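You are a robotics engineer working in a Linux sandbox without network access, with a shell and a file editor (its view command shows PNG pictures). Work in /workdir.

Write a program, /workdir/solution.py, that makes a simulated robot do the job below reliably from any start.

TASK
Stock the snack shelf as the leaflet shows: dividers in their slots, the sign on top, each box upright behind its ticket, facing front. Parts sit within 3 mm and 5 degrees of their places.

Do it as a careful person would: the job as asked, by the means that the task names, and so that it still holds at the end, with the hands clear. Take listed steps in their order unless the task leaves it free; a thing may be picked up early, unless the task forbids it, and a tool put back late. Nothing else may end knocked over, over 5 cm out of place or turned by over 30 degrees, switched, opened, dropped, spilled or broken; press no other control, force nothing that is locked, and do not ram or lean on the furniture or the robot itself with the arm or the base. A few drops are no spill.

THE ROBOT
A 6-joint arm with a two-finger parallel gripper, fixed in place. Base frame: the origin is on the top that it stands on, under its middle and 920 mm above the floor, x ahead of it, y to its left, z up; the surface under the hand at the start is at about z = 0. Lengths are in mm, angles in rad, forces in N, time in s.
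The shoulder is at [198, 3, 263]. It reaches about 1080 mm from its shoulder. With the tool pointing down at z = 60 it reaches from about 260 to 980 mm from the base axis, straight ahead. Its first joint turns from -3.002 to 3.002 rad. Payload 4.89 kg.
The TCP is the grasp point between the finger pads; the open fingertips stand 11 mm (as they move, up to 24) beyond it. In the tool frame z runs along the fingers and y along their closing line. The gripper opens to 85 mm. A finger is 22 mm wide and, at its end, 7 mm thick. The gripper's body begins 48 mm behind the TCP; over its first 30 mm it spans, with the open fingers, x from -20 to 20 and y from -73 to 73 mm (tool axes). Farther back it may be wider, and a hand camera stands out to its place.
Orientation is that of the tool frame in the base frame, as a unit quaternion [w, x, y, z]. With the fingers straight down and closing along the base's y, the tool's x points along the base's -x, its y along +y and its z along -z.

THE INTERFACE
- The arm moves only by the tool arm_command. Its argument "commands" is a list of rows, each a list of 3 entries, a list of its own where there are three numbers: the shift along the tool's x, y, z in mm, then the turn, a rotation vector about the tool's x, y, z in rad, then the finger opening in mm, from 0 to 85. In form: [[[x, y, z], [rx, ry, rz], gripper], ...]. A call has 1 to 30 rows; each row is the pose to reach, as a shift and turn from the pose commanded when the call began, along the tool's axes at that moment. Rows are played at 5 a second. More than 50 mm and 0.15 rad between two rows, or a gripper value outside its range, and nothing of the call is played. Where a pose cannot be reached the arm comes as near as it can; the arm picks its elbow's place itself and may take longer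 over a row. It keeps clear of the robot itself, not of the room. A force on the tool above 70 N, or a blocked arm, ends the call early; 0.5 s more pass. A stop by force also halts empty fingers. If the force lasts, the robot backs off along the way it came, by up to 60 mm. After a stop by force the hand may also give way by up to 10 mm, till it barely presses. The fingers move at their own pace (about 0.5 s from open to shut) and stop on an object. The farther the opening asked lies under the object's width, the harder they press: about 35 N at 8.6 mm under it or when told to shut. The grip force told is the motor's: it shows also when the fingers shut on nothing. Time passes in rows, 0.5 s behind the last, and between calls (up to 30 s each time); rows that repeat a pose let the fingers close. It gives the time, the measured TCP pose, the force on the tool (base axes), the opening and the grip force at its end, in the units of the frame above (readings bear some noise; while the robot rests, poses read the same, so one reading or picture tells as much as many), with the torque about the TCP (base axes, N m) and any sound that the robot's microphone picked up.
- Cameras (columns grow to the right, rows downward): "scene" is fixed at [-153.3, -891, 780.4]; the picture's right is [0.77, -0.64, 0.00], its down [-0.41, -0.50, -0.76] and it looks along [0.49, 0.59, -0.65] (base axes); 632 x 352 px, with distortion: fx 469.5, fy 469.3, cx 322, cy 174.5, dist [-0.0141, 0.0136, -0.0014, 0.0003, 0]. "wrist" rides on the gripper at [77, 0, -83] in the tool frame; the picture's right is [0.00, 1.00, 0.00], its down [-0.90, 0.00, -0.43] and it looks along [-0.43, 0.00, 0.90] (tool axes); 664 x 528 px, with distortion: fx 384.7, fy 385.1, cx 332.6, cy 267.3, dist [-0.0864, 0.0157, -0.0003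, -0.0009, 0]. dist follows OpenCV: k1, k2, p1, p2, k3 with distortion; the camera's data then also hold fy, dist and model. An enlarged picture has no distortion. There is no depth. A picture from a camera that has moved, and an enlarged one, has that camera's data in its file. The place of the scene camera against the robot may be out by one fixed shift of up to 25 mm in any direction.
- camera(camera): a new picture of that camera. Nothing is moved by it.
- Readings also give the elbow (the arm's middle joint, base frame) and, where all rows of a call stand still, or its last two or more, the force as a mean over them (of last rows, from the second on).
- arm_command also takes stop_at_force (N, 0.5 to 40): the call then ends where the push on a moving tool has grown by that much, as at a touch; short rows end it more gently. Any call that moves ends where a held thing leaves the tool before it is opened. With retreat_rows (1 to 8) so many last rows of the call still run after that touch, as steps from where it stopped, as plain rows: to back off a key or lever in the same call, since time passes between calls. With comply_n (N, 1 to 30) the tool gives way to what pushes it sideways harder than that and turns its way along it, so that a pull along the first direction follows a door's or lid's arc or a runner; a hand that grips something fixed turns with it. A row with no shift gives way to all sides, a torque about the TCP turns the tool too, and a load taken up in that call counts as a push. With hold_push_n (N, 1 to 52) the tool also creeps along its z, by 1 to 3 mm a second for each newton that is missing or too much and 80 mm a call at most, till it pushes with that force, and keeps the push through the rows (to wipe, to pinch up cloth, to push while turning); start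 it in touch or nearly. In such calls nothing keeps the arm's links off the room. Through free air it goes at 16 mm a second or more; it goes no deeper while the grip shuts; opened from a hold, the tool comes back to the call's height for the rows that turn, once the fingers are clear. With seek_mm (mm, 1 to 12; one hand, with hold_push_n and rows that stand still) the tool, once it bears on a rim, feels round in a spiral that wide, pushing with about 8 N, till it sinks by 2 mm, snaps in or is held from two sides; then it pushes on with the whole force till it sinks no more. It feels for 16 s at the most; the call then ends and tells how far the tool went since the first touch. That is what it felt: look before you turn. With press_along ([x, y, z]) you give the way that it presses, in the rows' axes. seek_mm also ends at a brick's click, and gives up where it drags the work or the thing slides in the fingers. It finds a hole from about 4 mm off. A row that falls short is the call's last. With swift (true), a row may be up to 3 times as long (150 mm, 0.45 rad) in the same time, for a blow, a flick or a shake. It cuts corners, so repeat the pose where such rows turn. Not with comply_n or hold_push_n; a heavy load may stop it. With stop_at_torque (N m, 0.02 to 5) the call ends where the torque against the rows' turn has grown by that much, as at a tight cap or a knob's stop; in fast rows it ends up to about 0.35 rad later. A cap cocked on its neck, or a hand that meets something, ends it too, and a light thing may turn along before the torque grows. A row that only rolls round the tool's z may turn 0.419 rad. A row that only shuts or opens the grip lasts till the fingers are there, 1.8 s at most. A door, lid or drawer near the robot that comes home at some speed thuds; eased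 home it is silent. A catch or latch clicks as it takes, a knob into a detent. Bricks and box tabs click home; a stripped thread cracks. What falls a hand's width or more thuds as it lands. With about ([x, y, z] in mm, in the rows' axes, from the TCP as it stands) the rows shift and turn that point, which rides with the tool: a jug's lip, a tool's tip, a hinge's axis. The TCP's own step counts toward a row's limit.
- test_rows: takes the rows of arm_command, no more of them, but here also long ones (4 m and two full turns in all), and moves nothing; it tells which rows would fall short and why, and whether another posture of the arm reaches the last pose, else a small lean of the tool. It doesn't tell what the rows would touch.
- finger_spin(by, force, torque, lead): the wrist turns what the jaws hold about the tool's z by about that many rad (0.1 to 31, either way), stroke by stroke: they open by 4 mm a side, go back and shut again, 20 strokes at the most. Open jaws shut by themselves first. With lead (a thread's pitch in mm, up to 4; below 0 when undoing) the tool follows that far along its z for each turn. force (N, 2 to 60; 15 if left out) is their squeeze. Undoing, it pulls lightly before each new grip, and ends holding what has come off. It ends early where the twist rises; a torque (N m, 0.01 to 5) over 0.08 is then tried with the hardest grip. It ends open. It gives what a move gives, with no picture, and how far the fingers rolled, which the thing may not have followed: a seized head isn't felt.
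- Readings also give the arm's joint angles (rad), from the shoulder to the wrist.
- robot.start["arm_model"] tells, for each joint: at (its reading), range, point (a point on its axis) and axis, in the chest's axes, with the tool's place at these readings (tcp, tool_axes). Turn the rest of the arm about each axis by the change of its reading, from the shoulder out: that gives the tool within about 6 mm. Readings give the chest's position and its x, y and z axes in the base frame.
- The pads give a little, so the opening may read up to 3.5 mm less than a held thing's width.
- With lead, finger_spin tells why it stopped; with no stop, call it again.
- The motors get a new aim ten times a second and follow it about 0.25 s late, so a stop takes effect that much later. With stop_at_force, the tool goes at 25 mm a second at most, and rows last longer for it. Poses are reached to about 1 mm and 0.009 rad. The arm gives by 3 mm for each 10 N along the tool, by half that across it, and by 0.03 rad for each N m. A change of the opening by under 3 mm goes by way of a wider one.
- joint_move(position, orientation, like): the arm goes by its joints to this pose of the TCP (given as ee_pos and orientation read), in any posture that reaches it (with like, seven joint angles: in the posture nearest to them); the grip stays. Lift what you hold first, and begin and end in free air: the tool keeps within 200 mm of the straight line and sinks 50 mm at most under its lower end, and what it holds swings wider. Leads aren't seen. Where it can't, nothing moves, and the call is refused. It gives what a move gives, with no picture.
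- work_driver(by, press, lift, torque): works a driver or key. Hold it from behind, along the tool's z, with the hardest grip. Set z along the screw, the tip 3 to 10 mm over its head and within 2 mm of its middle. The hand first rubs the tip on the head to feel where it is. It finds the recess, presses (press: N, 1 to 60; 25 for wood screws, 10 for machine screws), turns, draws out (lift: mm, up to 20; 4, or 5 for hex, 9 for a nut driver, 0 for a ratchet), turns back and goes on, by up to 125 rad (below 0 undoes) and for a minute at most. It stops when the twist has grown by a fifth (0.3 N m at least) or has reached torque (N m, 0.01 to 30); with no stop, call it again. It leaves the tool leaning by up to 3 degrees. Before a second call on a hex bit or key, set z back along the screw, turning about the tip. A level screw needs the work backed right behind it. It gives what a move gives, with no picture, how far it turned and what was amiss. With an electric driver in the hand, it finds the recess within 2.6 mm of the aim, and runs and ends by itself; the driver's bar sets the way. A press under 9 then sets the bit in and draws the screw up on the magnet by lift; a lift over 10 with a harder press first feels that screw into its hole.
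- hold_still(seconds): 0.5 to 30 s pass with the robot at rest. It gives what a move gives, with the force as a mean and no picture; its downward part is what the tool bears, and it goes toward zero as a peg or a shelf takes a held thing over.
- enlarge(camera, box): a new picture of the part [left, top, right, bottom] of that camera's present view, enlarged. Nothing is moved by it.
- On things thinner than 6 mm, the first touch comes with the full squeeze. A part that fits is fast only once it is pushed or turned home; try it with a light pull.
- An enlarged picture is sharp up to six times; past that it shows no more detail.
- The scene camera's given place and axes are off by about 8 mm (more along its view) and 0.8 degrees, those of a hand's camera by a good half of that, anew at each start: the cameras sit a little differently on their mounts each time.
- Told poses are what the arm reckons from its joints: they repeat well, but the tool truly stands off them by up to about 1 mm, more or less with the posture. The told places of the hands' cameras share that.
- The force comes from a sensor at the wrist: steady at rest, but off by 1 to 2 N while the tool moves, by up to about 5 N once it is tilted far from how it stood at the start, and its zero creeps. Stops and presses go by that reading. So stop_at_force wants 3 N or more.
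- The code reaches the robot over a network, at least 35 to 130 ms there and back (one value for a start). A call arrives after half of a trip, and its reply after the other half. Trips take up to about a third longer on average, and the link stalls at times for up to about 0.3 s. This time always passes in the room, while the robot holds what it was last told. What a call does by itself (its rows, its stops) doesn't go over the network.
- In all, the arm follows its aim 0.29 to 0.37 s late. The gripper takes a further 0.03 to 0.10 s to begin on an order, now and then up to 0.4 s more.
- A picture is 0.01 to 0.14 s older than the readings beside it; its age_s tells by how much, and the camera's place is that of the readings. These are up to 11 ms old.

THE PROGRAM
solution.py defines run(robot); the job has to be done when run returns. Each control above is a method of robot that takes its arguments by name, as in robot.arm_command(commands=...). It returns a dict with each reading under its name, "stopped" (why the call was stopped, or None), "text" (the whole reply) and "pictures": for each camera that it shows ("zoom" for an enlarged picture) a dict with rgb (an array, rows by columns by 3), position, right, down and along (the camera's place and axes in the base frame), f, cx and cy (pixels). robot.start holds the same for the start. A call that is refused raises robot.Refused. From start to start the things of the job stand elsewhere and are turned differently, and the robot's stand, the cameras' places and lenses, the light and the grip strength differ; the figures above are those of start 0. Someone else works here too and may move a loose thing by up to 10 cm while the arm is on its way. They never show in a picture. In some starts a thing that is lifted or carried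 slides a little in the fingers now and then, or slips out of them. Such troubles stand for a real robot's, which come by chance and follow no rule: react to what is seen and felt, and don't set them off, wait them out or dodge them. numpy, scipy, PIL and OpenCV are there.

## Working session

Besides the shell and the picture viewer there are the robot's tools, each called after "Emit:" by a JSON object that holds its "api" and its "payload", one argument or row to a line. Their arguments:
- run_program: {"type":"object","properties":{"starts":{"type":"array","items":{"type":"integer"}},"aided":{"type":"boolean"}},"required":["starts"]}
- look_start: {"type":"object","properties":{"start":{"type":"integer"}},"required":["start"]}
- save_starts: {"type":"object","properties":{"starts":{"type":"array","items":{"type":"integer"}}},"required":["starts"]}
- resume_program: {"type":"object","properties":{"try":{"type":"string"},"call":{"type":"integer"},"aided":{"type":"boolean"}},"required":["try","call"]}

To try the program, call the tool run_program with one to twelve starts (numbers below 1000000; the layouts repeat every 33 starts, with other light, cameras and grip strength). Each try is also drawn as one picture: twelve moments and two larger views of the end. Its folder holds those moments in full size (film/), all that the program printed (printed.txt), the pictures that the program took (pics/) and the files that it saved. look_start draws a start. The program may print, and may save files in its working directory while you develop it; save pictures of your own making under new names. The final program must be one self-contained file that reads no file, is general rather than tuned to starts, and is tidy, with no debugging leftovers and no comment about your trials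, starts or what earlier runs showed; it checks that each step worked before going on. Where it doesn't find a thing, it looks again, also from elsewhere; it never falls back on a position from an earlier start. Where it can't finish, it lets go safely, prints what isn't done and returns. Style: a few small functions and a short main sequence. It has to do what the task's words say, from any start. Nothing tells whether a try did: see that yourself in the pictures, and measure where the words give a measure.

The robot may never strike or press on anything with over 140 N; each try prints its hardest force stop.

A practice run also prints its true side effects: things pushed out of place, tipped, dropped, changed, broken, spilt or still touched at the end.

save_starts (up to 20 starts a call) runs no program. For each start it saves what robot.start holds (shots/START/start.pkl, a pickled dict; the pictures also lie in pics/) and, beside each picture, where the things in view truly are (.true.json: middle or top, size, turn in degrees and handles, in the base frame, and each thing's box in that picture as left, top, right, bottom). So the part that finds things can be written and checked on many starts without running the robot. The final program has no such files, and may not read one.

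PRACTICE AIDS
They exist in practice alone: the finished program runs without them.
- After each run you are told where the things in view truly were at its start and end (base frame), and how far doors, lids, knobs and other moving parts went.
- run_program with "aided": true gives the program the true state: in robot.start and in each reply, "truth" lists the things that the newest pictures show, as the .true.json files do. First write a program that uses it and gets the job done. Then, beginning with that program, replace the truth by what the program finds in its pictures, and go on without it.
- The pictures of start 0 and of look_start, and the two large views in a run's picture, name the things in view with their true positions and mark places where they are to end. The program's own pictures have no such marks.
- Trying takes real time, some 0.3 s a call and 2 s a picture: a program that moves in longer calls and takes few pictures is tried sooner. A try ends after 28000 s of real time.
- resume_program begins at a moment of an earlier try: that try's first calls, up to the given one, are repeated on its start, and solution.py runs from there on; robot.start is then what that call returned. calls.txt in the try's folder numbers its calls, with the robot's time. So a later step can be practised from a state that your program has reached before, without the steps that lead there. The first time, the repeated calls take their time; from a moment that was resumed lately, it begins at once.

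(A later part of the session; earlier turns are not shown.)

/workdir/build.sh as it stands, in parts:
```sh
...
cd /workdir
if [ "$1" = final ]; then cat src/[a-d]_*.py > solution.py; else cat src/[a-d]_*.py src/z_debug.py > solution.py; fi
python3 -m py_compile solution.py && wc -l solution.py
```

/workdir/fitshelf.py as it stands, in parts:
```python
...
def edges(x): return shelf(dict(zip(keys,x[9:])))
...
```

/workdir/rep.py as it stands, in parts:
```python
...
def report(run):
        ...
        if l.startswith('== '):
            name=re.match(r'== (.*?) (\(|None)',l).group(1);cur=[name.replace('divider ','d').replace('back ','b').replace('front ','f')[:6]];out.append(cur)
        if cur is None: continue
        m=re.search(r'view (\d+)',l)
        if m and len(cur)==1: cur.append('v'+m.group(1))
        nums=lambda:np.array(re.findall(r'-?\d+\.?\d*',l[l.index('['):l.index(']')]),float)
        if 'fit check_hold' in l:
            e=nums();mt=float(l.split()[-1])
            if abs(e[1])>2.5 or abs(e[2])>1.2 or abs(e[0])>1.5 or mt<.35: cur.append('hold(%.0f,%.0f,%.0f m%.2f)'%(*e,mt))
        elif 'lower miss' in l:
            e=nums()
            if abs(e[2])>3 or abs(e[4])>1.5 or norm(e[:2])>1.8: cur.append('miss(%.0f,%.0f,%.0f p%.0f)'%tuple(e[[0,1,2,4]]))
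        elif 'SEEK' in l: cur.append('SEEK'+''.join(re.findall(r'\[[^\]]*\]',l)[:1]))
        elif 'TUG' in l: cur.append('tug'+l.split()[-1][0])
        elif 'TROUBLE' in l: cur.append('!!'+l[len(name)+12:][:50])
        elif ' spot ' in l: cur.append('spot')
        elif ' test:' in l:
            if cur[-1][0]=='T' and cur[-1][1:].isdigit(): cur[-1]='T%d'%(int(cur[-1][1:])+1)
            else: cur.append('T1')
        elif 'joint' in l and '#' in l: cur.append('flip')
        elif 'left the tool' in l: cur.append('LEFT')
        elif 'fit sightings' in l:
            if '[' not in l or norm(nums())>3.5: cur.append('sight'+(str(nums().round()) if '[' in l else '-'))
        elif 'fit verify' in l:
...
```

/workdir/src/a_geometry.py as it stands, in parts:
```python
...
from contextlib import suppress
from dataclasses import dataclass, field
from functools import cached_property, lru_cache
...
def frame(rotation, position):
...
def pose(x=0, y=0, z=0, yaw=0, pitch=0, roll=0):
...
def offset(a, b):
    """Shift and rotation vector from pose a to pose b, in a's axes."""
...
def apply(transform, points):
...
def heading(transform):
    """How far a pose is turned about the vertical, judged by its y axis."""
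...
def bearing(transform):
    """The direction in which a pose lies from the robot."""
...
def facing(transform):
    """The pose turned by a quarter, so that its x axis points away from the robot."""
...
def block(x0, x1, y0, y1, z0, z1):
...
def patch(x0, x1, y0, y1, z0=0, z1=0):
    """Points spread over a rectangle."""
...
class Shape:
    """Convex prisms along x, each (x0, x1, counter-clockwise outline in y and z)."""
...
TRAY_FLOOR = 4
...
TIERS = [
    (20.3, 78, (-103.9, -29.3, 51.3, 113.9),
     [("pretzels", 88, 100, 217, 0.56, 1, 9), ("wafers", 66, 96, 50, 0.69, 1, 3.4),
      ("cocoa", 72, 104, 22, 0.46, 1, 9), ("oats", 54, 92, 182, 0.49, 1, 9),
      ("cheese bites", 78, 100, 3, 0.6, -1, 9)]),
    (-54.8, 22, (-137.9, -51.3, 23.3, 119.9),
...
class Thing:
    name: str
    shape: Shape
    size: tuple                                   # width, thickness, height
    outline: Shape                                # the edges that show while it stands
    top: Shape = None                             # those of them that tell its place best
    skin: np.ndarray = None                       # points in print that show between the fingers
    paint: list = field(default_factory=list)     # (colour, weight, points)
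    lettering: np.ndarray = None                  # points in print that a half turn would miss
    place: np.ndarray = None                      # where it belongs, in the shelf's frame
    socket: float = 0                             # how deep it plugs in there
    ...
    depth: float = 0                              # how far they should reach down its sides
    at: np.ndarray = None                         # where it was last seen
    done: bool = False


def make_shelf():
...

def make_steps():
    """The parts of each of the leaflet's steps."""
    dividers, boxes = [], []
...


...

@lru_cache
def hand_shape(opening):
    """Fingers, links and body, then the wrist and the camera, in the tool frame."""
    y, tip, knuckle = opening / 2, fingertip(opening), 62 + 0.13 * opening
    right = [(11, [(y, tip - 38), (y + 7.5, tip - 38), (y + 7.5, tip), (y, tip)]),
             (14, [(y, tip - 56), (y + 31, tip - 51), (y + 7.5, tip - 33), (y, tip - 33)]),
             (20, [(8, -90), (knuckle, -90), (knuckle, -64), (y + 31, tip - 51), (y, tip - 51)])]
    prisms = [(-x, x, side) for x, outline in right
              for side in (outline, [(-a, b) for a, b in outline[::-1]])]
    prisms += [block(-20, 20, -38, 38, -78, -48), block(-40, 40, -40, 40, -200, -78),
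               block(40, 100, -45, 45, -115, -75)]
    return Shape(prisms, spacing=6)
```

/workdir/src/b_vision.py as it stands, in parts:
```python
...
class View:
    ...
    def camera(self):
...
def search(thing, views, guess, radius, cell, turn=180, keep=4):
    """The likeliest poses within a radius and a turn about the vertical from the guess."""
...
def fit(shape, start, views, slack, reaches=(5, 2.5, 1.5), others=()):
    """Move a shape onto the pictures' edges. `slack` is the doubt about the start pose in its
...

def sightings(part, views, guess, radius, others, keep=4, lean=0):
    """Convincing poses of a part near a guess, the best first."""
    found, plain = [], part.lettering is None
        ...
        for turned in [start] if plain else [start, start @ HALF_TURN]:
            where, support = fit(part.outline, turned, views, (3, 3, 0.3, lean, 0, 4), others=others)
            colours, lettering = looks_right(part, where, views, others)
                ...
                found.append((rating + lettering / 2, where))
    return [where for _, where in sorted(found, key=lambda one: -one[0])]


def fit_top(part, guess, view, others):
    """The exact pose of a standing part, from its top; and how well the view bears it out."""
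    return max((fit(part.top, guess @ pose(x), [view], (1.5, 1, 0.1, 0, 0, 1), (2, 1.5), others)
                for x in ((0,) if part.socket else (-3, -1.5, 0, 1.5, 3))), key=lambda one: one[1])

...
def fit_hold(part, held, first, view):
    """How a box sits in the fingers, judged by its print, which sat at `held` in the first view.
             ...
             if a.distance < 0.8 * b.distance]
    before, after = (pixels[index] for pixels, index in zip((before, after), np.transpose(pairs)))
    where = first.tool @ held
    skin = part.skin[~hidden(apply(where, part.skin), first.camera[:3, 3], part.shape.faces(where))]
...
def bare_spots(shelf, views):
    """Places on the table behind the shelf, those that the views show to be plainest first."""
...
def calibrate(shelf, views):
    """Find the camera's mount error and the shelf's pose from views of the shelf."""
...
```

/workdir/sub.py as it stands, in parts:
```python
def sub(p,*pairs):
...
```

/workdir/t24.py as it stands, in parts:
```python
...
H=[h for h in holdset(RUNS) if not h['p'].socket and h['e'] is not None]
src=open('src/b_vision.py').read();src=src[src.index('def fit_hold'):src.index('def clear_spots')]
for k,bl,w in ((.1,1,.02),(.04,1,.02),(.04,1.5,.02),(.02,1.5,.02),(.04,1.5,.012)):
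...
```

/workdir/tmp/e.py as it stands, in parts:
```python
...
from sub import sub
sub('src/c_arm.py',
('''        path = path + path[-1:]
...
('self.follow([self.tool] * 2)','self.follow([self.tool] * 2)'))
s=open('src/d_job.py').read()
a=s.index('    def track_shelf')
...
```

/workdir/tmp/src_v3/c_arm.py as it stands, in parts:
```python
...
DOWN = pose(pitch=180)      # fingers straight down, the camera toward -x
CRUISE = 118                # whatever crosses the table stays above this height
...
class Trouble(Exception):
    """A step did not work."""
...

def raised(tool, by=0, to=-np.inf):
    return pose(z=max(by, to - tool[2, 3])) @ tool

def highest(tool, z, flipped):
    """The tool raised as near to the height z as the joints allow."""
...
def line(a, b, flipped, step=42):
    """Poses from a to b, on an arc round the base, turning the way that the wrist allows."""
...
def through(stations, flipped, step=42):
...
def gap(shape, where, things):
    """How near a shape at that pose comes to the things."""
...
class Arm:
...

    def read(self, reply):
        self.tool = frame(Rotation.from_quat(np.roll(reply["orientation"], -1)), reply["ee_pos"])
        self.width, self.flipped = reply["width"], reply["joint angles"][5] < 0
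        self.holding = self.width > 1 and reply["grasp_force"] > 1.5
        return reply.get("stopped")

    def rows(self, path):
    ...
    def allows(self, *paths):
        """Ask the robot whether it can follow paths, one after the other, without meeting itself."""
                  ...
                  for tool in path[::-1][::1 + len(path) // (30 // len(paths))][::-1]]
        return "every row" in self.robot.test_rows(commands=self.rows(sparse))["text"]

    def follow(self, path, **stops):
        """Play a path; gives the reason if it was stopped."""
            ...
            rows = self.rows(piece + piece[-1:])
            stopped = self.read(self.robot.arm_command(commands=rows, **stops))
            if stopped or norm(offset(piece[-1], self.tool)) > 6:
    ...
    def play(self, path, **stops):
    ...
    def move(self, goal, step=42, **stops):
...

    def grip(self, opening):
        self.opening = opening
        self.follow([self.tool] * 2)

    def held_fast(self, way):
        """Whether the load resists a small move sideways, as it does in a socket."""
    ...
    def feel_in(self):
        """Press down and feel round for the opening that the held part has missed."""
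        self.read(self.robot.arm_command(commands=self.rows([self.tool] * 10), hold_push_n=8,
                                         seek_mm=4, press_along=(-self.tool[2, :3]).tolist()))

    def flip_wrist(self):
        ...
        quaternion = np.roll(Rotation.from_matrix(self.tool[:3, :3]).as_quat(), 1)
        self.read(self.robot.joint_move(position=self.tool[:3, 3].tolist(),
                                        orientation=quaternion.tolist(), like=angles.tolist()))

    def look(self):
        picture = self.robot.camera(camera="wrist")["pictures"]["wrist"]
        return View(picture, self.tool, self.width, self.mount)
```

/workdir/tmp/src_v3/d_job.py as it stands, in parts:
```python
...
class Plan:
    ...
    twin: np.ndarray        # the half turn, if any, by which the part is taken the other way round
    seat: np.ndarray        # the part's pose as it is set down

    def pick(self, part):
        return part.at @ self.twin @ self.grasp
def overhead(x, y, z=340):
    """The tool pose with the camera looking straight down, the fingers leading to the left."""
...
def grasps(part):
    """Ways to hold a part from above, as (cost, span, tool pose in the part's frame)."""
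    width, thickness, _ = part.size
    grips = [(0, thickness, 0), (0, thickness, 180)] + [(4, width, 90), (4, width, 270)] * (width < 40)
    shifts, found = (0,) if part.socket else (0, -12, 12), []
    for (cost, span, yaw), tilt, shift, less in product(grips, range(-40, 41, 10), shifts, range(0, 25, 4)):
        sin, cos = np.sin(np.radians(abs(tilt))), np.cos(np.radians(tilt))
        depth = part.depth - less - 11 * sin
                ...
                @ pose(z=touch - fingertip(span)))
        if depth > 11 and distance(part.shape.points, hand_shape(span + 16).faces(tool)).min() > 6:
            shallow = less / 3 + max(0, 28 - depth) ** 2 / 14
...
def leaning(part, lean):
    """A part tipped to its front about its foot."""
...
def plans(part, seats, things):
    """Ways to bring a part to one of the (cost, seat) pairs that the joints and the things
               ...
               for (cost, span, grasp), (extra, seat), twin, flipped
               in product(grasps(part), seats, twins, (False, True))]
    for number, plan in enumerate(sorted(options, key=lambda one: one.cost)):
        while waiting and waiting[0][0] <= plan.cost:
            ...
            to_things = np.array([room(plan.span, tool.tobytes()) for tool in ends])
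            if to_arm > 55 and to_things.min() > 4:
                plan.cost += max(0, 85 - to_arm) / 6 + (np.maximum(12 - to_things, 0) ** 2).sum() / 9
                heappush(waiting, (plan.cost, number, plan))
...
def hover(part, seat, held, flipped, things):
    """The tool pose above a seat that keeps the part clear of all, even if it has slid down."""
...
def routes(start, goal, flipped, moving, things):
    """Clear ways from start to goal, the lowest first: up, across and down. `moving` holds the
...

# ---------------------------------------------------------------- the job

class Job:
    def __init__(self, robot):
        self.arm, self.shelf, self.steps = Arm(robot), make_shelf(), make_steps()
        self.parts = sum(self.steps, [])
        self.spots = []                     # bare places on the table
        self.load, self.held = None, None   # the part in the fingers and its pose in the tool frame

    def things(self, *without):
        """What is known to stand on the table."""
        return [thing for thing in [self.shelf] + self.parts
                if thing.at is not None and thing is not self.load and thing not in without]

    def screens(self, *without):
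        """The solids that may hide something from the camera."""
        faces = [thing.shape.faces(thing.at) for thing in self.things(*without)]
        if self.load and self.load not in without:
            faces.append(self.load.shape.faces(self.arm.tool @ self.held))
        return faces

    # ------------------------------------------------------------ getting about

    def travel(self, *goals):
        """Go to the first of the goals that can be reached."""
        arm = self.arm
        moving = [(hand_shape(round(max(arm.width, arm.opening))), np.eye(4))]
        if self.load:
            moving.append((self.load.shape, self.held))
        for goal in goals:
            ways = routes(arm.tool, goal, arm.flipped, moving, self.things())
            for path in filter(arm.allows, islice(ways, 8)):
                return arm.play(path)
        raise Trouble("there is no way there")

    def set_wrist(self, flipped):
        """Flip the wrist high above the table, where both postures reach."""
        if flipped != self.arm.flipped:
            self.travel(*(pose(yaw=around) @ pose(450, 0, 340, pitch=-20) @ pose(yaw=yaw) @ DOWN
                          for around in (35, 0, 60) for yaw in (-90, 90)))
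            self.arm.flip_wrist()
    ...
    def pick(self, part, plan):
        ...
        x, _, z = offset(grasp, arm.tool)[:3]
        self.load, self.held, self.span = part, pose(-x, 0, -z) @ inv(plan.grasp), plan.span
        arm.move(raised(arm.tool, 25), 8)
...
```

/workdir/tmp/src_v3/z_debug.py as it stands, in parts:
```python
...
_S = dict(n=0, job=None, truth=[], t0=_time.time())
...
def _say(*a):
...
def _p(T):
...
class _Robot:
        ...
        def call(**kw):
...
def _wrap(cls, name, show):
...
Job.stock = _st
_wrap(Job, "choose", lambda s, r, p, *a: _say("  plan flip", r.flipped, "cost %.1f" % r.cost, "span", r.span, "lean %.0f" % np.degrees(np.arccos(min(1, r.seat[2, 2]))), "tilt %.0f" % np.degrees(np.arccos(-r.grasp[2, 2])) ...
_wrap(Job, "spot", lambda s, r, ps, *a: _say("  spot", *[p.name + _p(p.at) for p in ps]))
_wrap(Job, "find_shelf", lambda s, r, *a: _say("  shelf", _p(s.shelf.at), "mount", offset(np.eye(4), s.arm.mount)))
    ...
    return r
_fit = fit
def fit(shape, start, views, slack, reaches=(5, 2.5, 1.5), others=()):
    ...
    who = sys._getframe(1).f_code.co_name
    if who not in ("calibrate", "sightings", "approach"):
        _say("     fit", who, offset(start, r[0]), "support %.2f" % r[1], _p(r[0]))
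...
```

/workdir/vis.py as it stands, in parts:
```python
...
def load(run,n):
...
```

```bash
cd /workdir && python3 - <<'E'
from sub import sub
sub('src/a_geometry.py',
("""    at: np.ndarray = None                         # where it was last seen
""","""    fallen: bool = False                          # whether it stands in for a part on its side
    at: np.ndarray = None                         # where it was last seen
"""),
('''def make_steps():''','''@lru_cache
def fallen_forms(part):
    """Stand-ins for a part that lies on another side. Turning their x axis up stands the part
    up, or brings it a quarter turn nearer to that."""
    (x, y, z), (width, _, height), forms = np.eye(3), part.size, []
    sides = [(y, z if width < 80 else x)] + [(x, z), (-z, x)] * (not part.socket)
    for up, new_up in sides * (width < 100):
        axes = np.array([new_up, np.cross(up, new_up), up]).T
        a, b, c = size = tuple(int(side) for side in part.size @ abs(axes))
        inside = pose(z=-height / 2) @ frame(Rotation.from_matrix(axes), up * c / 2)
        shape = Shape([block(-a / 2, a / 2, -b / 2, b / 2, -c, 0)], 2)
        paint = [(part.paint[0][0], 1, patch(2 - a / 2, a / 2 - 2, 2 - b / 2, b / 2 - 2))]
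        form = Thing(part.name, shape, size, shape, shape, None, paint, force=part.force,
                     depth=min(c - 1, 40), socket=part.socket, reversible=part.reversible, fallen=True)
        if part.socket:
            form.place = part.place @ inside
        else:
            form.lettering = apply(inv(inside), patch(6 - width / 2, width / 2 - 6, -4, 4))
        forms.append(form)
    return forms


def make_steps():'''))

sub('src/b_vision.py',
('''def sightings(part, views, guess, radius, others, keep=4, lean=0):
    """Convincing poses of a part near a guess, the best first."""''','''def sightings(part, views, guess, radius, others, keep=4, slack=(0.3, 0, 0)):
    """Convincing poses of a part near a guess as (rating, pose), the best first. `slack` is the
    doubt about its height and its two ways of leaning."""'''),
("(3, 3, 0.3, lean, 0, 4)","(3, 3, *slack, 4)"),
("    return [where for _, where in sorted(found, key=lambda one: -one[0])]","    return sorted(found, key=lambda one: -one[0])"),
("(1.5, 1, 0.1, 0, 0, 1), (2, 1.5), others)\n                for x in ((0,) if part.socket else (-3, -1.5, 0, 1.5, 3)))","(1.5, 1, 0.1, 0, 0, 1), (2, 1.5), others)\n                for x in ((0,) if part.skin is None else (-3, -1.5, 0, 1.5, 3)))"),
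("""    before, after = (pixels[index] for pixels, index in zip((before, after), np.transpose(pairs)))
""","""    if not pairs:
        return held, 0
    before, after = (pixels[index] for pixels, index in zip((before, after), np.transpose(pairs)))
"""))

sub('src/c_arm.py',
("""    def read(self, reply):
""","""    def call(self, control, **arguments):
        try:
            return getattr(self.robot, control)(**arguments)
        except self.robot.Refused as refusal:
            raise Trouble(f"{control} was refused: {refusal}") from refusal

    def read(self, reply):
"""),
("""        self.holding = self.width > 1 and reply["grasp_force"] > 1.5
""","""        self.force = reply["grasp_force"]
        self.holding = self.width > 1 and self.force > 1.2
"""),
('self.robot.test_rows(commands','self.call("test_rows", commands'),
('self.robot.arm_command(commands=rows','self.call("arm_command", commands=rows'),
("""self.robot.arm_command(commands=self.rows([self.tool] * 10), hold_push_n=8,
                                         seek_mm""","""self.call("arm_command", commands=self.rows([self.tool] * 10), hold_push_n=8,
                            seek_mm"""),
("""self.robot.joint_move(position=self.tool[:3, 3].tolist(),
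                                        orientation""","""self.call("joint_move", position=self.tool[:3, 3].tolist(),
                            orientation"""),
('self.robot.camera(camera="wrist")','self.call("camera", camera="wrist")'),
("""    def held_fast(self""",'''    def squeeze(self, span, force):
        """Close in on a part, farther each time, until the pads press it with about that force."""
        pinch = force / 5
        while True:
            self.grip(max(span - pinch, 0))
            if self.force > 0.8 * force or pinch >= 9:
                return
            pinch = min(pinch * force / max(self.force, force / 2), 9)

    def held_fast(self'''))

s=open('src/d_job.py').read()
head=s[:s.index("# ---------------------------------------------------------------- the job")]
open('src/d_job.py','w').write(head+'''# ---------------------------------------------------------------- the job

class Job:
    def __init__(self, robot):
        self.arm, self.shelf, self.steps = Arm(robot), make_shelf(), make_steps()
        self.parts = sum(self.steps, [])
        self.spots = []                     # bare places on the table
        self.near = None                    # where a part was last lost from sight
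        self.load, self.held = None, None   # the part in the fingers and its pose in the tool frame
        self.taken = None                   # that pose, and a view, from when it was taken

    def things(self, *without):
        """What is known to stand on the table."""
        return [thing for thing in [self.shelf] + self.parts
                if thing.at is not None and thing is not self.load and thing not in without]

    def screens(self, *without):
        """The solids that may hide something from the camera."""
        faces = [thing.shape.faces(thing.at) for thing in self.things(*without)]
        if self.load and self.load not in without:
            faces.append(self.load.shape.faces(self.arm.tool @ self.held))
        return faces

    def lose(self, part, near):
        part.at, part.done, self.near = None, False, near[:2, 3]

    # ------------------------------------------------------------ getting about

    def travel(self, *goals):
        """Go to the first of the goals that can be reached."""
        arm = self.arm
        moving = [(hand_shape(round(max(arm.width, arm.opening))), np.eye(4))]
        if self.load:
            moving.append((self.load.shape, self.held))
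        for goal in goals:
            while gap(moving[0][0], goal, self.things()) < 10:
                goal = raised(goal, 10)
            ways = routes(arm.tool, goal, arm.flipped, moving, self.things())
            for path in filter(arm.allows, islice(ways, 8)):
                return arm.play(path)
        raise Trouble("there is no way there")

    def set_wrist(self, flipped):
        """Flip the wrist high above the table, where both postures reach."""
        if flipped != self.arm.flipped:
            self.travel(*(pose(yaw=around) @ pose(450, 0, 340, pitch=-20) @ pose(yaw=yaw) @ DOWN
                          for around in (35, 0, 60) for yaw in (-90, 90)))
            self.arm.flip_wrist()

    # ------------------------------------------------------------ finding things

    def look_from(self, tools):
        """Views from those of the tool poses that can be reached."""
        self.set_wrist(False)
        self.arm.opening, views = 85, []
        for tool in tools:
            with suppress(Trouble):
                self.travel(tool)
                views.append(self.arm.look())
        if not views:
            raise Trouble("there is no way to look at it")
        return views

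    def look_round(self, radius):
        bearings = np.radians(np.linspace(-70, 90, 9))
        return self.look_from([overhead(radius * np.cos(b), radius * np.sin(b)) for b in bearings])

    def look_about(self, centre, z):
        """Look down on a place from four sides."""
        middle = overhead(*centre * max(1, 400 / norm(centre)), z) @ pose(77, 0, -83)
        out = np.radians(bearing(middle) + np.arange(45, 360, 90))
        return self.look_from([overhead(*centre * max(1, 400 / norm(centre)) + 110 * way, z)
                               for way in np.c_[np.cos(out), np.sin(out)]])

    def look_at(self, part, grasp, aside=False):
        """Look at a part from above a grasp, or from a little to the side of that."""
        z = max(grasp[2, 3] + max(75, 0.6 * part.size[0]), CRUISE + 28)
        shift = aside * (part.size[2] + 90) / 3
        edge_on = [grasp]
        if abs(grasp[:3, 1] @ part.at[:3, 1]) < 0.7 and not part.fallen:
            edge_on = [pose(*grasp[:3, 3], heading(grasp) + turn) @ DOWN for turn in (90, -90)]
        tools = [highest(tool @ pose(y=y), z, self.arm.flipped) for tool in edge_on for y in {shift, -shift}]
        self.arm.opening = 85 if part.fallen else 60
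        self.travel(*sorted(tools, key=lambda tool: abs(norm(tool[:2, 3]) - 420)))
        return self.arm.look()

    def find_shelf(self, views):
        """Find the shelf, then settle its pose and the camera's from four closer views."""
        shelf = self.shelf
        for shelf.at in search(shelf, views, pose(350), 500, 5, keep=2):
            close = self.look_from([facing(shelf.at) @ pose(*stand) @ DOWN for stand in
                                    [(30, -40, 250, 90, 0), (70, -100, 250, 0, 20),
                                     (70, 100, 250, 0, 20), (30, 40, 250, -90, 0)]])
            calibrate(shelf, close)
            if fit(shelf.shape, shelf.at, close, np.zeros(6), [1.5])[1] > 0.5:
                return True
            self.arm.mount[:] = np.eye(4)
        shelf.at = None
        return False

    def survey(self):
        """Find the shelf and the parts. The small ones, which hide least, come last."""
        views = next((views for views in map(self.look_round, (470, 540)) if self.find_shelf(views)), None)
        if not views:
            raise Trouble("the shelf was not found")
        self.spots = bare_spots(self.shelf, views)[:4]
        for size, alike in groupby(sorted(self.parts, key=lambda p: p.size[::-1], reverse=True),
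                                   key=lambda p: p.size):
            alike = list(alike)
            guess = pose(300, 0, TRAY_FLOOR + size[2], yaw=-90)
            for _, where in sightings(alike[0], views, guess, 750, self.screens(), 4 * len(alike)):
                if alike and gap(alike[0].shape, where, self.things()) > -1:
                    alike.pop(0).at = where

    def candidates(self, part, views, centre, radius):
        """Where a part may be, standing or fallen, as (rating, form, pose), the best first."""
        guesses = [(part, self.shelf.at @ part.place, 10)]
        for form in [part] + fallen_forms(part):
            floors = [2] + [tier[1] for tier in TIERS] * (form.size[2] < 10)
            guesses += [(form, pose(*centre, floor + form.size[2]), radius) for floor in floors]
        found = [(rating, form, where) for form, guess, reach in guesses for rating, where
                 in sightings(form, views, guess, reach, self.screens(), 3, (3, 4, 4))
                 if gap(form.shape, where, self.things()) > -3 - part.socket / 2]
        return sorted(found, key=lambda one: -one[0])

    def seek(self, part):
        """Find a part again: round where it was, then on the whole table. Gives the part if it
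        stands, else a stand-in for it."""
        places = [(self.near, 0)] * (self.near is not None) + [((300, 0), 470), ((300, 0), 560)]
        for centre, ring in places:
            views = self.look_round(ring) if ring else self.look_about(centre, 340)
            for _, _, rough in self.candidates(part, views, centre, 750 if ring else 190)[:2]:
                close = self.look_about(rough[:2, 3], 230)
                for rating, form, where in self.candidates(part, close, rough[:2, 3], 40)[:1]:
                    if rating > 0.5:
                        form.at = where
                        return form
        raise Trouble("it was not found")

    def track_shelf(self, view):
        """Bring the poses of the shelf and of what it bears up to date; gives how they moved."""
        shelf, others = self.shelf, self.screens(self.shelf)
        where, support = fit(shelf.shape, shelf.at, [view], (2, 2, 0.3, 0, 0, 0.2), (3, 1.5), others)
        if support < 0.5:
            where, support = max((fit(shelf.shape, start, [view], (3, 3, 0.3, 0, 0, 1), others=others)
                                  for start in search(shelf, [view], shelf.at, 120, 2, turn=30)),
                                 key=lambda one: one[1])
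        if support < 0.45:
            raise Trouble("the shelf is not where it was")
        moved = pose(*where[:3, 3], heading(where)) @ inv(shelf.at)
        for thing in [shelf] + [part for part in self.parts if part.done]:
            thing.at = moved @ thing.at
        return moved

    def in_place(self, part, views):
        """Whether views from above show a part in its place. White boxes show fewer edges."""
        place, others = self.shelf.at @ part.place, self.screens(part)
        if part.socket:
            return any(norm(offset(place, where)) < 7
                       for _, where in sightings(part, views, place, 4, others, 1, (0.3, 2, 0)))
        where, support = fit_top(part, place, views[-1], others)
        miss = offset(place, where)
        return support > (0.6 if part.paint[0][0] else 0.4) and norm(miss[:2]) < 3.2 and abs(miss[5]) < 5

    # ------------------------------------------------------------ choosing a plan

    def shelf_seats(self, part):
        """The part's place; a box may go in leaning a little, to keep the hand clear."""
        if part.place is None:
            return []
        return [(lean ** 2 / 16, self.shelf.at @ part.place @ leaning(part, lean))
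                for lean in ((0,) if part.socket else (0, 3, 5, 7, 9))]

    def table_seats(self, part):
        """Bare places on the table, for a part as it rests, and for a fallen box turned up."""
        rests = [(16, pose(z=part.size[2]))] * (part.fallen or not part.socket)
        rests += [(0, pose(z=part.size[0] / 2, pitch=-90) @ pose(z=part.size[2] / 2))] * (part.place is None)
        return [(cost + rank, pose(*spot, yaw=yaw) @ rest) for rank, spot in enumerate(self.spots)
                for yaw in range(0, 360, 45) for cost, rest in rests]

    def workable(self, part, plan):
        """Whether the arm can carry out a plan, with a little to spare toward its base."""
        arm, things, held = self.arm, self.things(part), inv(plan.grasp)
        pick, put = plan.pick(part), plan.seat @ plan.grasp
        over = hover(part, plan.seat, held, plan.flipped, things)
        moving = [(hand_shape(plan.span), np.eye(4)), (part.shape, held)]
        carry = next(routes(pick, over, plan.flipped, moving, things), None)
        if not carry:
            return False
        self.set_wrist(plan.flipped)
        fetch = next(routes(arm.tool, pick, arm.flipped, [(hand_shape(60), np.eye(4))], things), None)
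        inward = pose(*-6 * put[:2, 3] / norm(put[:2, 3]))
        return fetch and arm.allows(fetch, carry, [inward @ over], [inward @ put])

    def choose(self, part):
        """The best workable plan, to the shelf or else to the table. Among like ones, those that
        need no flip of the wrist go first."""
        for final, seats in ((True, self.shelf_seats(part)), (False, self.table_seats(part))):
            tried = {False: [], True: []}
            for _, band in groupby(plans(part, seats, self.things(part)), lambda one: one.cost // 4):
                for plan in sorted(band, key=lambda one: one.flipped != self.arm.flipped):
                    wrists = np.array([(tool @ pose(60, 0, -160))[:3, 3]
                                       for tool in (plan.pick(part), plan.seat @ plan.grasp)])
                    if all(norm(wrists - others, axis=1).max() > 9 for others in tried[plan.flipped]):
                        if self.workable(part, plan):
                            return replace(plan, final=final)
                        tried[plan.flipped].append(wrists)
        raise Trouble("there is no way to take it")

    # ------------------------------------------------------------ handling

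    def approach(self, part):
        """Go above the part, and look until it is where the plan has it."""
        for _ in range(3):
            plan, expected = self.choose(part), part.at
            views = [self.look_at(part, plan.pick(part), aside)
                     for aside in ((True, False) if part.socket else (False,))]
            seen = sightings(part, views, expected, 12, self.screens(part), 2)
            if part.fallen:
                seen = [one for one in seen if norm(offset(expected, one[1])) < 20]
            if not seen:
                break
            part.at = fit_top(part, seen[0][1], views[-1], self.screens(part))[0]
            if norm(offset(expected, part.at)) < 6:
                return plan
        self.lose(part, expected)
        raise Trouble("it is not where it was seen")

    def opening(self, part, span, tool, most):
        """How wide the fingers may open round a part without touching its neighbours."""
        return min(span + np.clip(gap(hand_shape(span), tool, self.things(part)), 5, most), 85)

    def pick(self, part, plan):
        arm, grasp = self.arm, plan.pick(part)
        arm.opening = self.opening(part, plan.span, grasp, 14)
        arm.move(raised(grasp, to=arm.tool[2, 3]), 15)
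        if part.size[2] < 10:       # too thin to judge its height by sight: feel for the table
            arm.follow(line(arm.tool, raised(grasp, -6), arm.flipped, 3), stop_at_force=4)
            arm.move(raised(arm.tool, 1.5))
        else:
            arm.move(grasp, 5, stop_at_force=6)
        arm.squeeze(plan.span, part.force)
        if not arm.holding or abs(arm.width - plan.span + 2) > 6:
            self.lose(part, grasp)
            raise Trouble("the grasp missed")
        x, _, z = offset(grasp, arm.tool)[:3]
        self.load, self.held = part, pose(-x, 0, -z) @ inv(plan.grasp)
        self.taken = None if part.skin is None else (self.held, arm.look())
        arm.move(raised(arm.tool, 25), 8)

    def check_hold(self, view):
        """Measure how the load sits in the fingers: it may have slid, or turned at a bump."""
        if not self.arm.holding:
            raise Trouble("it left the fingers")
        if self.taken:
            held, marks = fit_hold(self.load, *self.taken, view)
            if marks > 12:
                self.held = held

    def plug_in(self, seat):
        """Lower the load into a socket, feeling for it if need be; tells whether it is home."""
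        arm, part, goal = self.arm, self.load, seat @ inv(self.held)
        above = lambda: arm.tool[2, 3] - goal[2, 3]
        if not arm.descend(goal, part.socket + 20, 5, 6):
            arm.descend(goal, -13, 2.5, 6)
        for _ in range(3):
            if arm.holding and above() > 4:
                arm.feel_in()
            if not arm.holding or above() < -12:
                return False
            if above() < 4 or arm.held_fast(seat[:3, np.argmin(part.size)]):
                return True
        return False

    def set_down(self, seat):
        """Lower the load until it bears; tells whether it then rests squarely on the seat."""
        arm, goal = self.arm, seat @ inv(self.held)
        if not arm.descend(goal, 50, 5, 4):
            arm.descend(goal, 0 if self.taken else -8, 4, 4)
        self.check_hold(arm.look())
        miss = offset(seat, arm.tool @ self.held)
        return not self.taken or (miss[2] < 5 and abs(miss[4]) < 4)

    def put(self, seat, final):
        """Bring the load over a seat and lower it in. A bump tips it; then try a little aside."""
        arm, part, aside = self.arm, self.load, 0
        lower = self.plug_in if part.socket and not (part.fallen and not final) else self.set_down
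        for _ in range(4):
            self.travel(hover(part, seat, self.held, arm.flipped, self.things()))
            view = arm.look()
            self.check_hold(view)
            if final:
                seat = self.track_shelf(view) @ seat
            if lower(seat @ pose(aside)):
                return self.release(self.shelf.at @ part.place if final else seat)
            if self.taken:
                aside += 1.3 * np.sign(offset(seat, arm.tool @ self.held)[4])
        raise Trouble("it does not go in")

    def release(self, rest):
        arm, part = self.arm, self.load
        part.at, self.load = rest, None
        arm.grip(self.opening(part, round(arm.width + 2), arm.tool, 9))
        arm.move(raised(arm.tool, 55), 12)

    def verify(self, part, grasp):
        """Look whether the part stands in its place, from a second side if in doubt."""
        part.at, views = self.shelf.at @ part.place, []
        for aside in (False, True):
            views.append(self.look_at(part, grasp, aside))
            if self.in_place(part, views):
                part.done = True
                return
        self.lose(part, part.at)
        raise Trouble("it is not in its place")

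    def stock(self, part):
        """Bring a part to its place, by way of the bare table if it cannot go there as it lies."""
        for _ in range(4):
            form = self.seek(part) if part.at is None else part
            if form is part and norm(offset(self.shelf.at @ part.place, part.at)) < 3.2:
                part.done = True
                return
            plan = self.approach(form)
            self.pick(form, plan)
            self.put(plan.seat, plan.final)
            if plan.final:
                return self.verify(part, form.at @ plan.grasp)
            if form.fallen:
                self.lose(part, form.at)
        raise Trouble("it does not stand up")

    def recover(self):
        """Set down what is still held, and get the hand clear."""
        arm, part = self.arm, self.load
        if part:
            turn = heading(arm.tool @ self.held)
            seats = [pose(*spot, part.size[2], turn) for spot in self.spots]
            for seat in [part.at] * 2 if part.socket and not part.fallen else seats:
                if self.load and arm.holding:
                    with suppress(Trouble):
                        self.put(seat, final=False)
        if self.load:
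            self.lose(part, arm.tool)
            self.load = None
        if arm.opening < arm.width + 1:
            arm.grip(min(arm.width + 12, 85))
        arm.follow(line(arm.tool, highest(arm.tool, arm.tool[2, 3] + 60, arm.flipped), arm.flipped, 12))

    def attempt(self, name, action, *arguments):
        """Do something, and recover if it does not work."""
        try:
            action(*arguments)
        except Trouble as trouble:
            print(f"{name}: {trouble}")
            with suppress(Trouble):
                self.recover()


def run(robot):
    job = Job(robot)
    job.attempt("survey", job.survey)
    for step in job.steps if job.spots else []:
        for part in 2 * [part for part in step for _ in range(3)]:
            if not part.done:
                job.attempt(part.name, job.stock, part)
    print("Not done:", [part.name for part in job.parts if not part.done])
''')
sub('src/d_job.py',
("    seat: np.ndarray        # the part's pose as it is set down\n","    seat: np.ndarray        # the part's pose as it is set down\n    final: bool = True      # whether that is its place on the shelf\n"),
("""    grips = [(0, thickness, 0), (0, thickness, 180)] + [(4, width, 90), (4, width, 270)] * (width < 40)
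    shifts, found = (0,) if part.socket else (0, -12, 12), []
    for (cost, span, yaw), tilt, shift, less in product(grips, range(-40, 41, 10), shifts, range(0, 25, 4)):
""","""    grips = [(0, thickness, yaw) for yaw in (0, 180) if thickness < 80]
    grips += [(4, width, yaw) for yaw in (90, 270) if width < (80 if part.fallen else 40)]
    tilts = range(-60, 61, 10) if part.fallen else range(-40, 41, 10)
    shifts, found = (0,) if part.socket and not part.fallen else (0, -12, 12), []
    for (cost, span, yaw), tilt, shift, less in product(grips, tilts, shifts, range(0, 25, 4)):
"""),
("        if depth > 11 and distance","        if (depth > 11 or not less) and distance"),
("""               in product(grasps(part), seats, twins, (False, True))]
""","""               in product(grasps(part), seats, twins, (False, True)) if seat[2] @ grasp[:, 2] < -0.6]
"""),
("""            if to_arm > 55 and to_things.min() > 4:
""","""            lowest = min(apply(tool, np.vstack(hand_shape(plan.span).corners[6:]))[:, 2].min() for tool in ends)
            if to_arm > 55 and to_things.min() > 4 and lowest > 16:
"""),
("""        middle = overhead(*centre * max(1, 400 / norm(centre)), z) @ pose(77, 0, -83)
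        out = np.radians(bearing(middle) + np.arange(45, 360, 90))
        return self.look_from([overhead(*centre * max(1, 400 / norm(centre)) + 110 * way, z)
                               for way in np.c_[np.cos(out), np.sin(out)]])
""","""        middle = pose(yaw=bearing(pose(*centre))) @ pose(max(norm(centre), 420))
        return self.look_from([overhead(*(middle @ pose(x, y + 35))[:2, 3], z)
                               for x, y in ((-80, -80), (80, -80), (80, 80), (-80, 80))])
"""))
sub('src/a_geometry.py',("import dataclass, field","import dataclass, field, replace"))
sub('src/c_arm.py',("""    def grip(self, opening):""",'''    def descend(self, goal, above, step, force):
        """Go over a goal, then down to so far above it; tells whether a touch came first."""
        stations = [self.tool, raised(goal, to=self.tool[2, 3]), raised(goal, above)]
        return bool(self.follow(through(stations, self.flipped, step), stop_at_force=force))

    def grip(self, opening):'''),
("""def raised(tool, by=0, to=-np.inf):
    return pose(z=max(by, to - tool[2, 3])) @ tool""","""def raised(tool, by=0, to=-np.inf):
    return pose(z=max(by, to - tool[2, 3])) @ tool"""))
E
cat sim.py | head -60; python3 - <<'E'
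from lib import *
T=overhead(450,0);print(T@pose(77,0,-83))
E
```

```text
"""offline kinematic rehearsal of the planner on the saved worlds"""
from lib import *
import pickle,sys
def rehearse(s):
    S,P=pickle.load(open(f'tmp/world{s}.pkl','rb'))
    class R: pass
    r=R();r.start=survey(s)[0]['state'];job=Job(r);job.shelf.at=S;arm=job.arm
    for p,a in zip(job.parts,P): p.at=a
    arm.allows=lambda *path:all(arm_room(t,arm.flipped)>70 for p in path for t in p)
    def follow(path,**k): arm.tool=path[-1];arm.width=max(arm.opening,job.span if job.load else 0)
    arm.follow=follow
    def flip(): arm.flipped=not arm.flipped
    arm.flip_wrist=flip;arm.look=lambda:None
    arm.tool=overhead(470,0);out=[]
    for p in job.parts:
        t0=time.time()
        if p.at is None: p.at=S@p.place;out.append(p.name[:3]+':unseen');continue
        try:
            st='plan';plan=job.choose(p,job.shelf_seats(p));st='look'
            for a in (True,False)[not p.socket:]: job.look_at(p,plan.pick(p),a)
            arm.tool=raised(plan.pick(p),25);job.load,job.held=p,inv(plan.grasp);job.span=arm.opening=arm.width=plan.span
            st='carry';job.travel(hover(p,plan.seat,job.held,arm.flipped,job.things()));arm.tool=plan.seat@plan.grasp
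            job.release(plan.seat);st='verify';job.look_at(p,p.at@plan.grasp)
            tip=apply(plan.grasp,np.array([0,0,fingertip(plan.span)]));tl=np.degrees(np.arccos(-plan.grasp[2,2]));lean=round(np.degrees(np.arccos(min(1,plan.seat[2,2]))))
            out.append('%s:%sd%.0f%s%s'%(p.name[:3],'F'*plan.flipped+'W'*(plan.span!=p.size[1]),-tip[2],'t%.0f'%tl if abs(tl)>1 else '','l%d'%lean if lean else '')+('(%.0fs)'%(time.time()-t0) if time.time()-t0>4 else ''))
        except Trouble as e:
            out.append('**%s:%s r=%.0f %.0fs**'%(p.name[:3],st,norm(p.at[:2,3]),time.time()-t0));job.load=None;arm.tool=raised(arm.tool,to=200)
        p.at=S@p.place
    print(s,'(%.0f,%.0f)'%tuple(S[:2,3]),*out,flush=True)
for s in eval(sys.argv[1]): rehearse(s)
[[ -0.    -1.    -0.   450.  ]
 [ -0.91   0.    -0.42 -34.71]
 [  0.42   0.    -0.91 447.77]
 [  0.     0.     0.     1.  ]]
```

```bash
cd /workdir && python3 - <<'E'
from sub import sub
sub('src/d_job.py',
("""        for shelf.at in search(shelf, views, pose(350), 500, 5, keep=2):
""","""        for guess in search(shelf, views, pose(350), 500, 5, keep=2):
            shelf.at = guess
"""),
("""        self.taken = None                   # that pose, and a view, from when it was taken
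""","""        self.taken = None                   # that pose, and a view, from when a box was taken
        self.span = 0                       # the load's size between the pads
"""),
("""        arm.opening = self.opening(part, plan.span, grasp, 14)
""","""        arm.opening = wide = self.opening(part, plan.span, grasp, 14)
"""),
("""            self.lose(part, grasp)
            raise Trouble("the grasp missed")""","""            arm.grip(max(wide, arm.width + 4))
            self.lose(part, grasp)
            raise Trouble("the grasp missed")"""),
("self.load, self.held = part, pose(-x, 0, -z) @ inv(plan.grasp)","self.load, self.held, self.span = part, pose(-x, 0, -z) @ inv(plan.grasp), plan.span"),
("self.plug_in if part.socket and not (part.fallen and not final) else","self.plug_in if part.socket and (final or not part.fallen) else"),
("""        part.at, self.load = rest, None
        arm.grip(self.opening(part, round(arm.width + 2), arm.tool, 9))""","""        part.at, self.near, self.load = rest, rest[:2, 3], None
        arm.grip(self.opening(part, self.span, arm.tool, 10))"""),
("""            if form.fallen:
                self.lose(part, form.at)
""",""),
("""            self.load = None
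        if arm.opening < arm.width + 1:
            arm.grip(min(arm.width + 12, 85))
""","""            self.load = None
            arm.grip(min(self.span + 10, 85))
"""),
("for _ in range(3)]:","for _ in range(2)]:"))
sub('src/c_arm.py',("        self.opening = opening\n        self.follow([self.tool] * 2)","        self.opening = min(opening, 85)\n        self.follow([self.tool] * 2)"))
sub('src/d_job.py',("arm.grip(min(self.span + 10, 85))","arm.grip(self.span + 10)"))
s=open('src/z_debug.py').read()
a=s.index('_wrap(Job, "spot"');b=s.index('_fit = fit')
s=s[:a]+'''_wrap(Job, "survey", lambda s, r: _say("  survey", *[p.name + _p(p.at) for p in s.parts], "spots", *s.spots))
_wrap(Job, "find_shelf", lambda s, r, *a: _say("  shelf", r, _p(s.shelf.at), "mount", offset(np.eye(4), s.arm.mount)))
_wrap(Job, "candidates", lambda s, r, p, v, c, rad: _say("  cands r", rad, *["%.2f %s %s t%.0f;" % (q, f.size, _p(w), np.degrees(np.arccos(min(1, w[2, 2])))) for q, f, w in r[:4]]))
_wrap(Job, "seek", lambda s, r, p: _say("  seek found", r.size, _p(r.at)))
_wrap(Job, "in_place", lambda s, r, p, v: _say("  in_place", r))
def _fol(s, r, path):
    if not r: _say("        err", s.tool[:3, 3] - path[-1][:3, 3], np.round(offset(path[-1], s.tool)[3:] * 10), "dz")
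_wrap(Arm, "follow", _fol)
_wrap(Job, "set_down", lambda s, r, seat: _say("   lower miss", offset(seat, s.arm.tool @ s.held), r))
_wrap(Job, "plug_in", lambda s, r, seat: _say("   lower miss", offset(seat, s.arm.tool @ s.held), r))
_wrap(Arm, "held_fast", lambda s, r, way: _say("   TUG", r))
_wrap(Arm, "squeeze", lambda s, r, span, force: _say("   SQUEEZE", span - s.opening, s.width, s.force))
_fh = fit_hold
def fit_hold(part, held, first, view):
    r = _fh(part, held, first, view)
    _say("     fit check_hold", offset(held, r[0])[[0, 2, 4]], "marks %d" % r[1])
    return r
_ft = fit_top
def fit_top(part, guess, view, others):
    import sys
    r = _ft(part, guess, view, others)
    _say("     fit", "verify" if sys._getframe(1).f_code.co_name == "in_place" else "top", offset(guess, r[0])[[0, 1, 5]], "support %.2f" % r[1])
    return r
_sg = sightings
def sightings(part, views, guess, radius, others, keep=4, slack=(0.3, 0, 0)):
    r = _sg(part, views, guess, radius, others, keep, slack)
    if radius in (4, 12):
        _say("     fit", "verify" if radius < 5 else "sightings", *["%s %.2f" % (offset(guess, w)[[0, 1, 5]], q) for q, w in r[:2]])
    return r
DROP = {}
_play = Arm.play
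def _pl(self, path, **k):
    job = _S["job"]
    import sys
    if job.load and job.load.name in DROP and sys._getframe(1).f_code.co_name == "travel":
        _play(self, path[:max(1, int(DROP.pop(job.load.name) * len(path)))])
        was = self.opening
        _say("   DROPPING at", _p(self.tool @ job.held))
        self.grip(job.span + 5); self.grip(was)
        raise Trouble("dropped on purpose")
    _play(self, path, **k)
Arm.play = _pl
'''+s[b:]
s=s.replace('("calibrate", "sightings", "approach")','("calibrate", "sightings", "<genexpr>")').replace('"at", _p(p.at)))','"final", r.final, "at", _p(p.at)))')
open('src/z_debug.py','w').write(s)
sub('rep.py',("if abs(e[1])>2.5 or abs(e[2])>1.2 or abs(e[0])>1.5 or mt<.35: cur.append('hold(%.0f,%.0f,%.0f m%.2f)'%(*e,mt))","if abs(e[1])>2.5 or abs(e[2])>1.5 or abs(e[0])>1.5 or mt<35: cur.append('hold(%.0f,%.0f,%.0f m%d)'%(*e,mt))"),
("elif ' spot ' in l: cur.append('spot')","elif 'seek found' in l: cur.append('found'+l[12:].replace(' ',''))\n        elif 'in_place False' in l: cur.append('notin')\n        elif 'DROPPING' in l: cur.append('DROP')\n        elif 'final False' in l: cur.append('park')"))
sub('sim.py',("plan=job.choose(p,job.shelf_seats(p))","plan=job.choose(p)"),("job.release(plan.seat)","job.release(S@p.place)"))
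E
./build.sh && timeout 500 python3 sim.py "[0,1,25]" | cut -c1-420
```

```text
1304 solution.py
0 (328,-171) bac:Wd20 bac:d28 bac:d28 bac:d20 fro:Fd28 fro:Fd24 fro:Fd28 fro:d24 sig:d46 pre:d40 waf:d28l9 coc:d36l9 oat:d28l9 che:d40 gum:d40l7 min:d40l7 tof:d40l7 fig:d40l7 alm:d40l7
1 (278,184) bac:d28 bac:d20 bac:d28 bac:d32 fro:Fd28 fro:Fd32 fro:Fd28 fro:Fd32 sig:d46 pre:d40 waf:d28l9 coc:d36l9 oat:d28l9 che:d40 gum:Fd40l7 min:Fd30t10l7 tof:Fd40l7 fig:Fd40l7 alm:Fd40l7
25 (321,-168) bac:d28 bac:d24 bac:Fd28 bac:Fd28 fro:Fd28 fro:Fd32 fro:Fd32 fro:d20t20 sig:d46 pre:d40 waf:d28l9 coc:d36l9 oat:d28l9 che:d40 gum:Fd18t10l5(5s) min:Fd40l7 tof:Fd40l7 fig:d40l7 alm:d40l7
```

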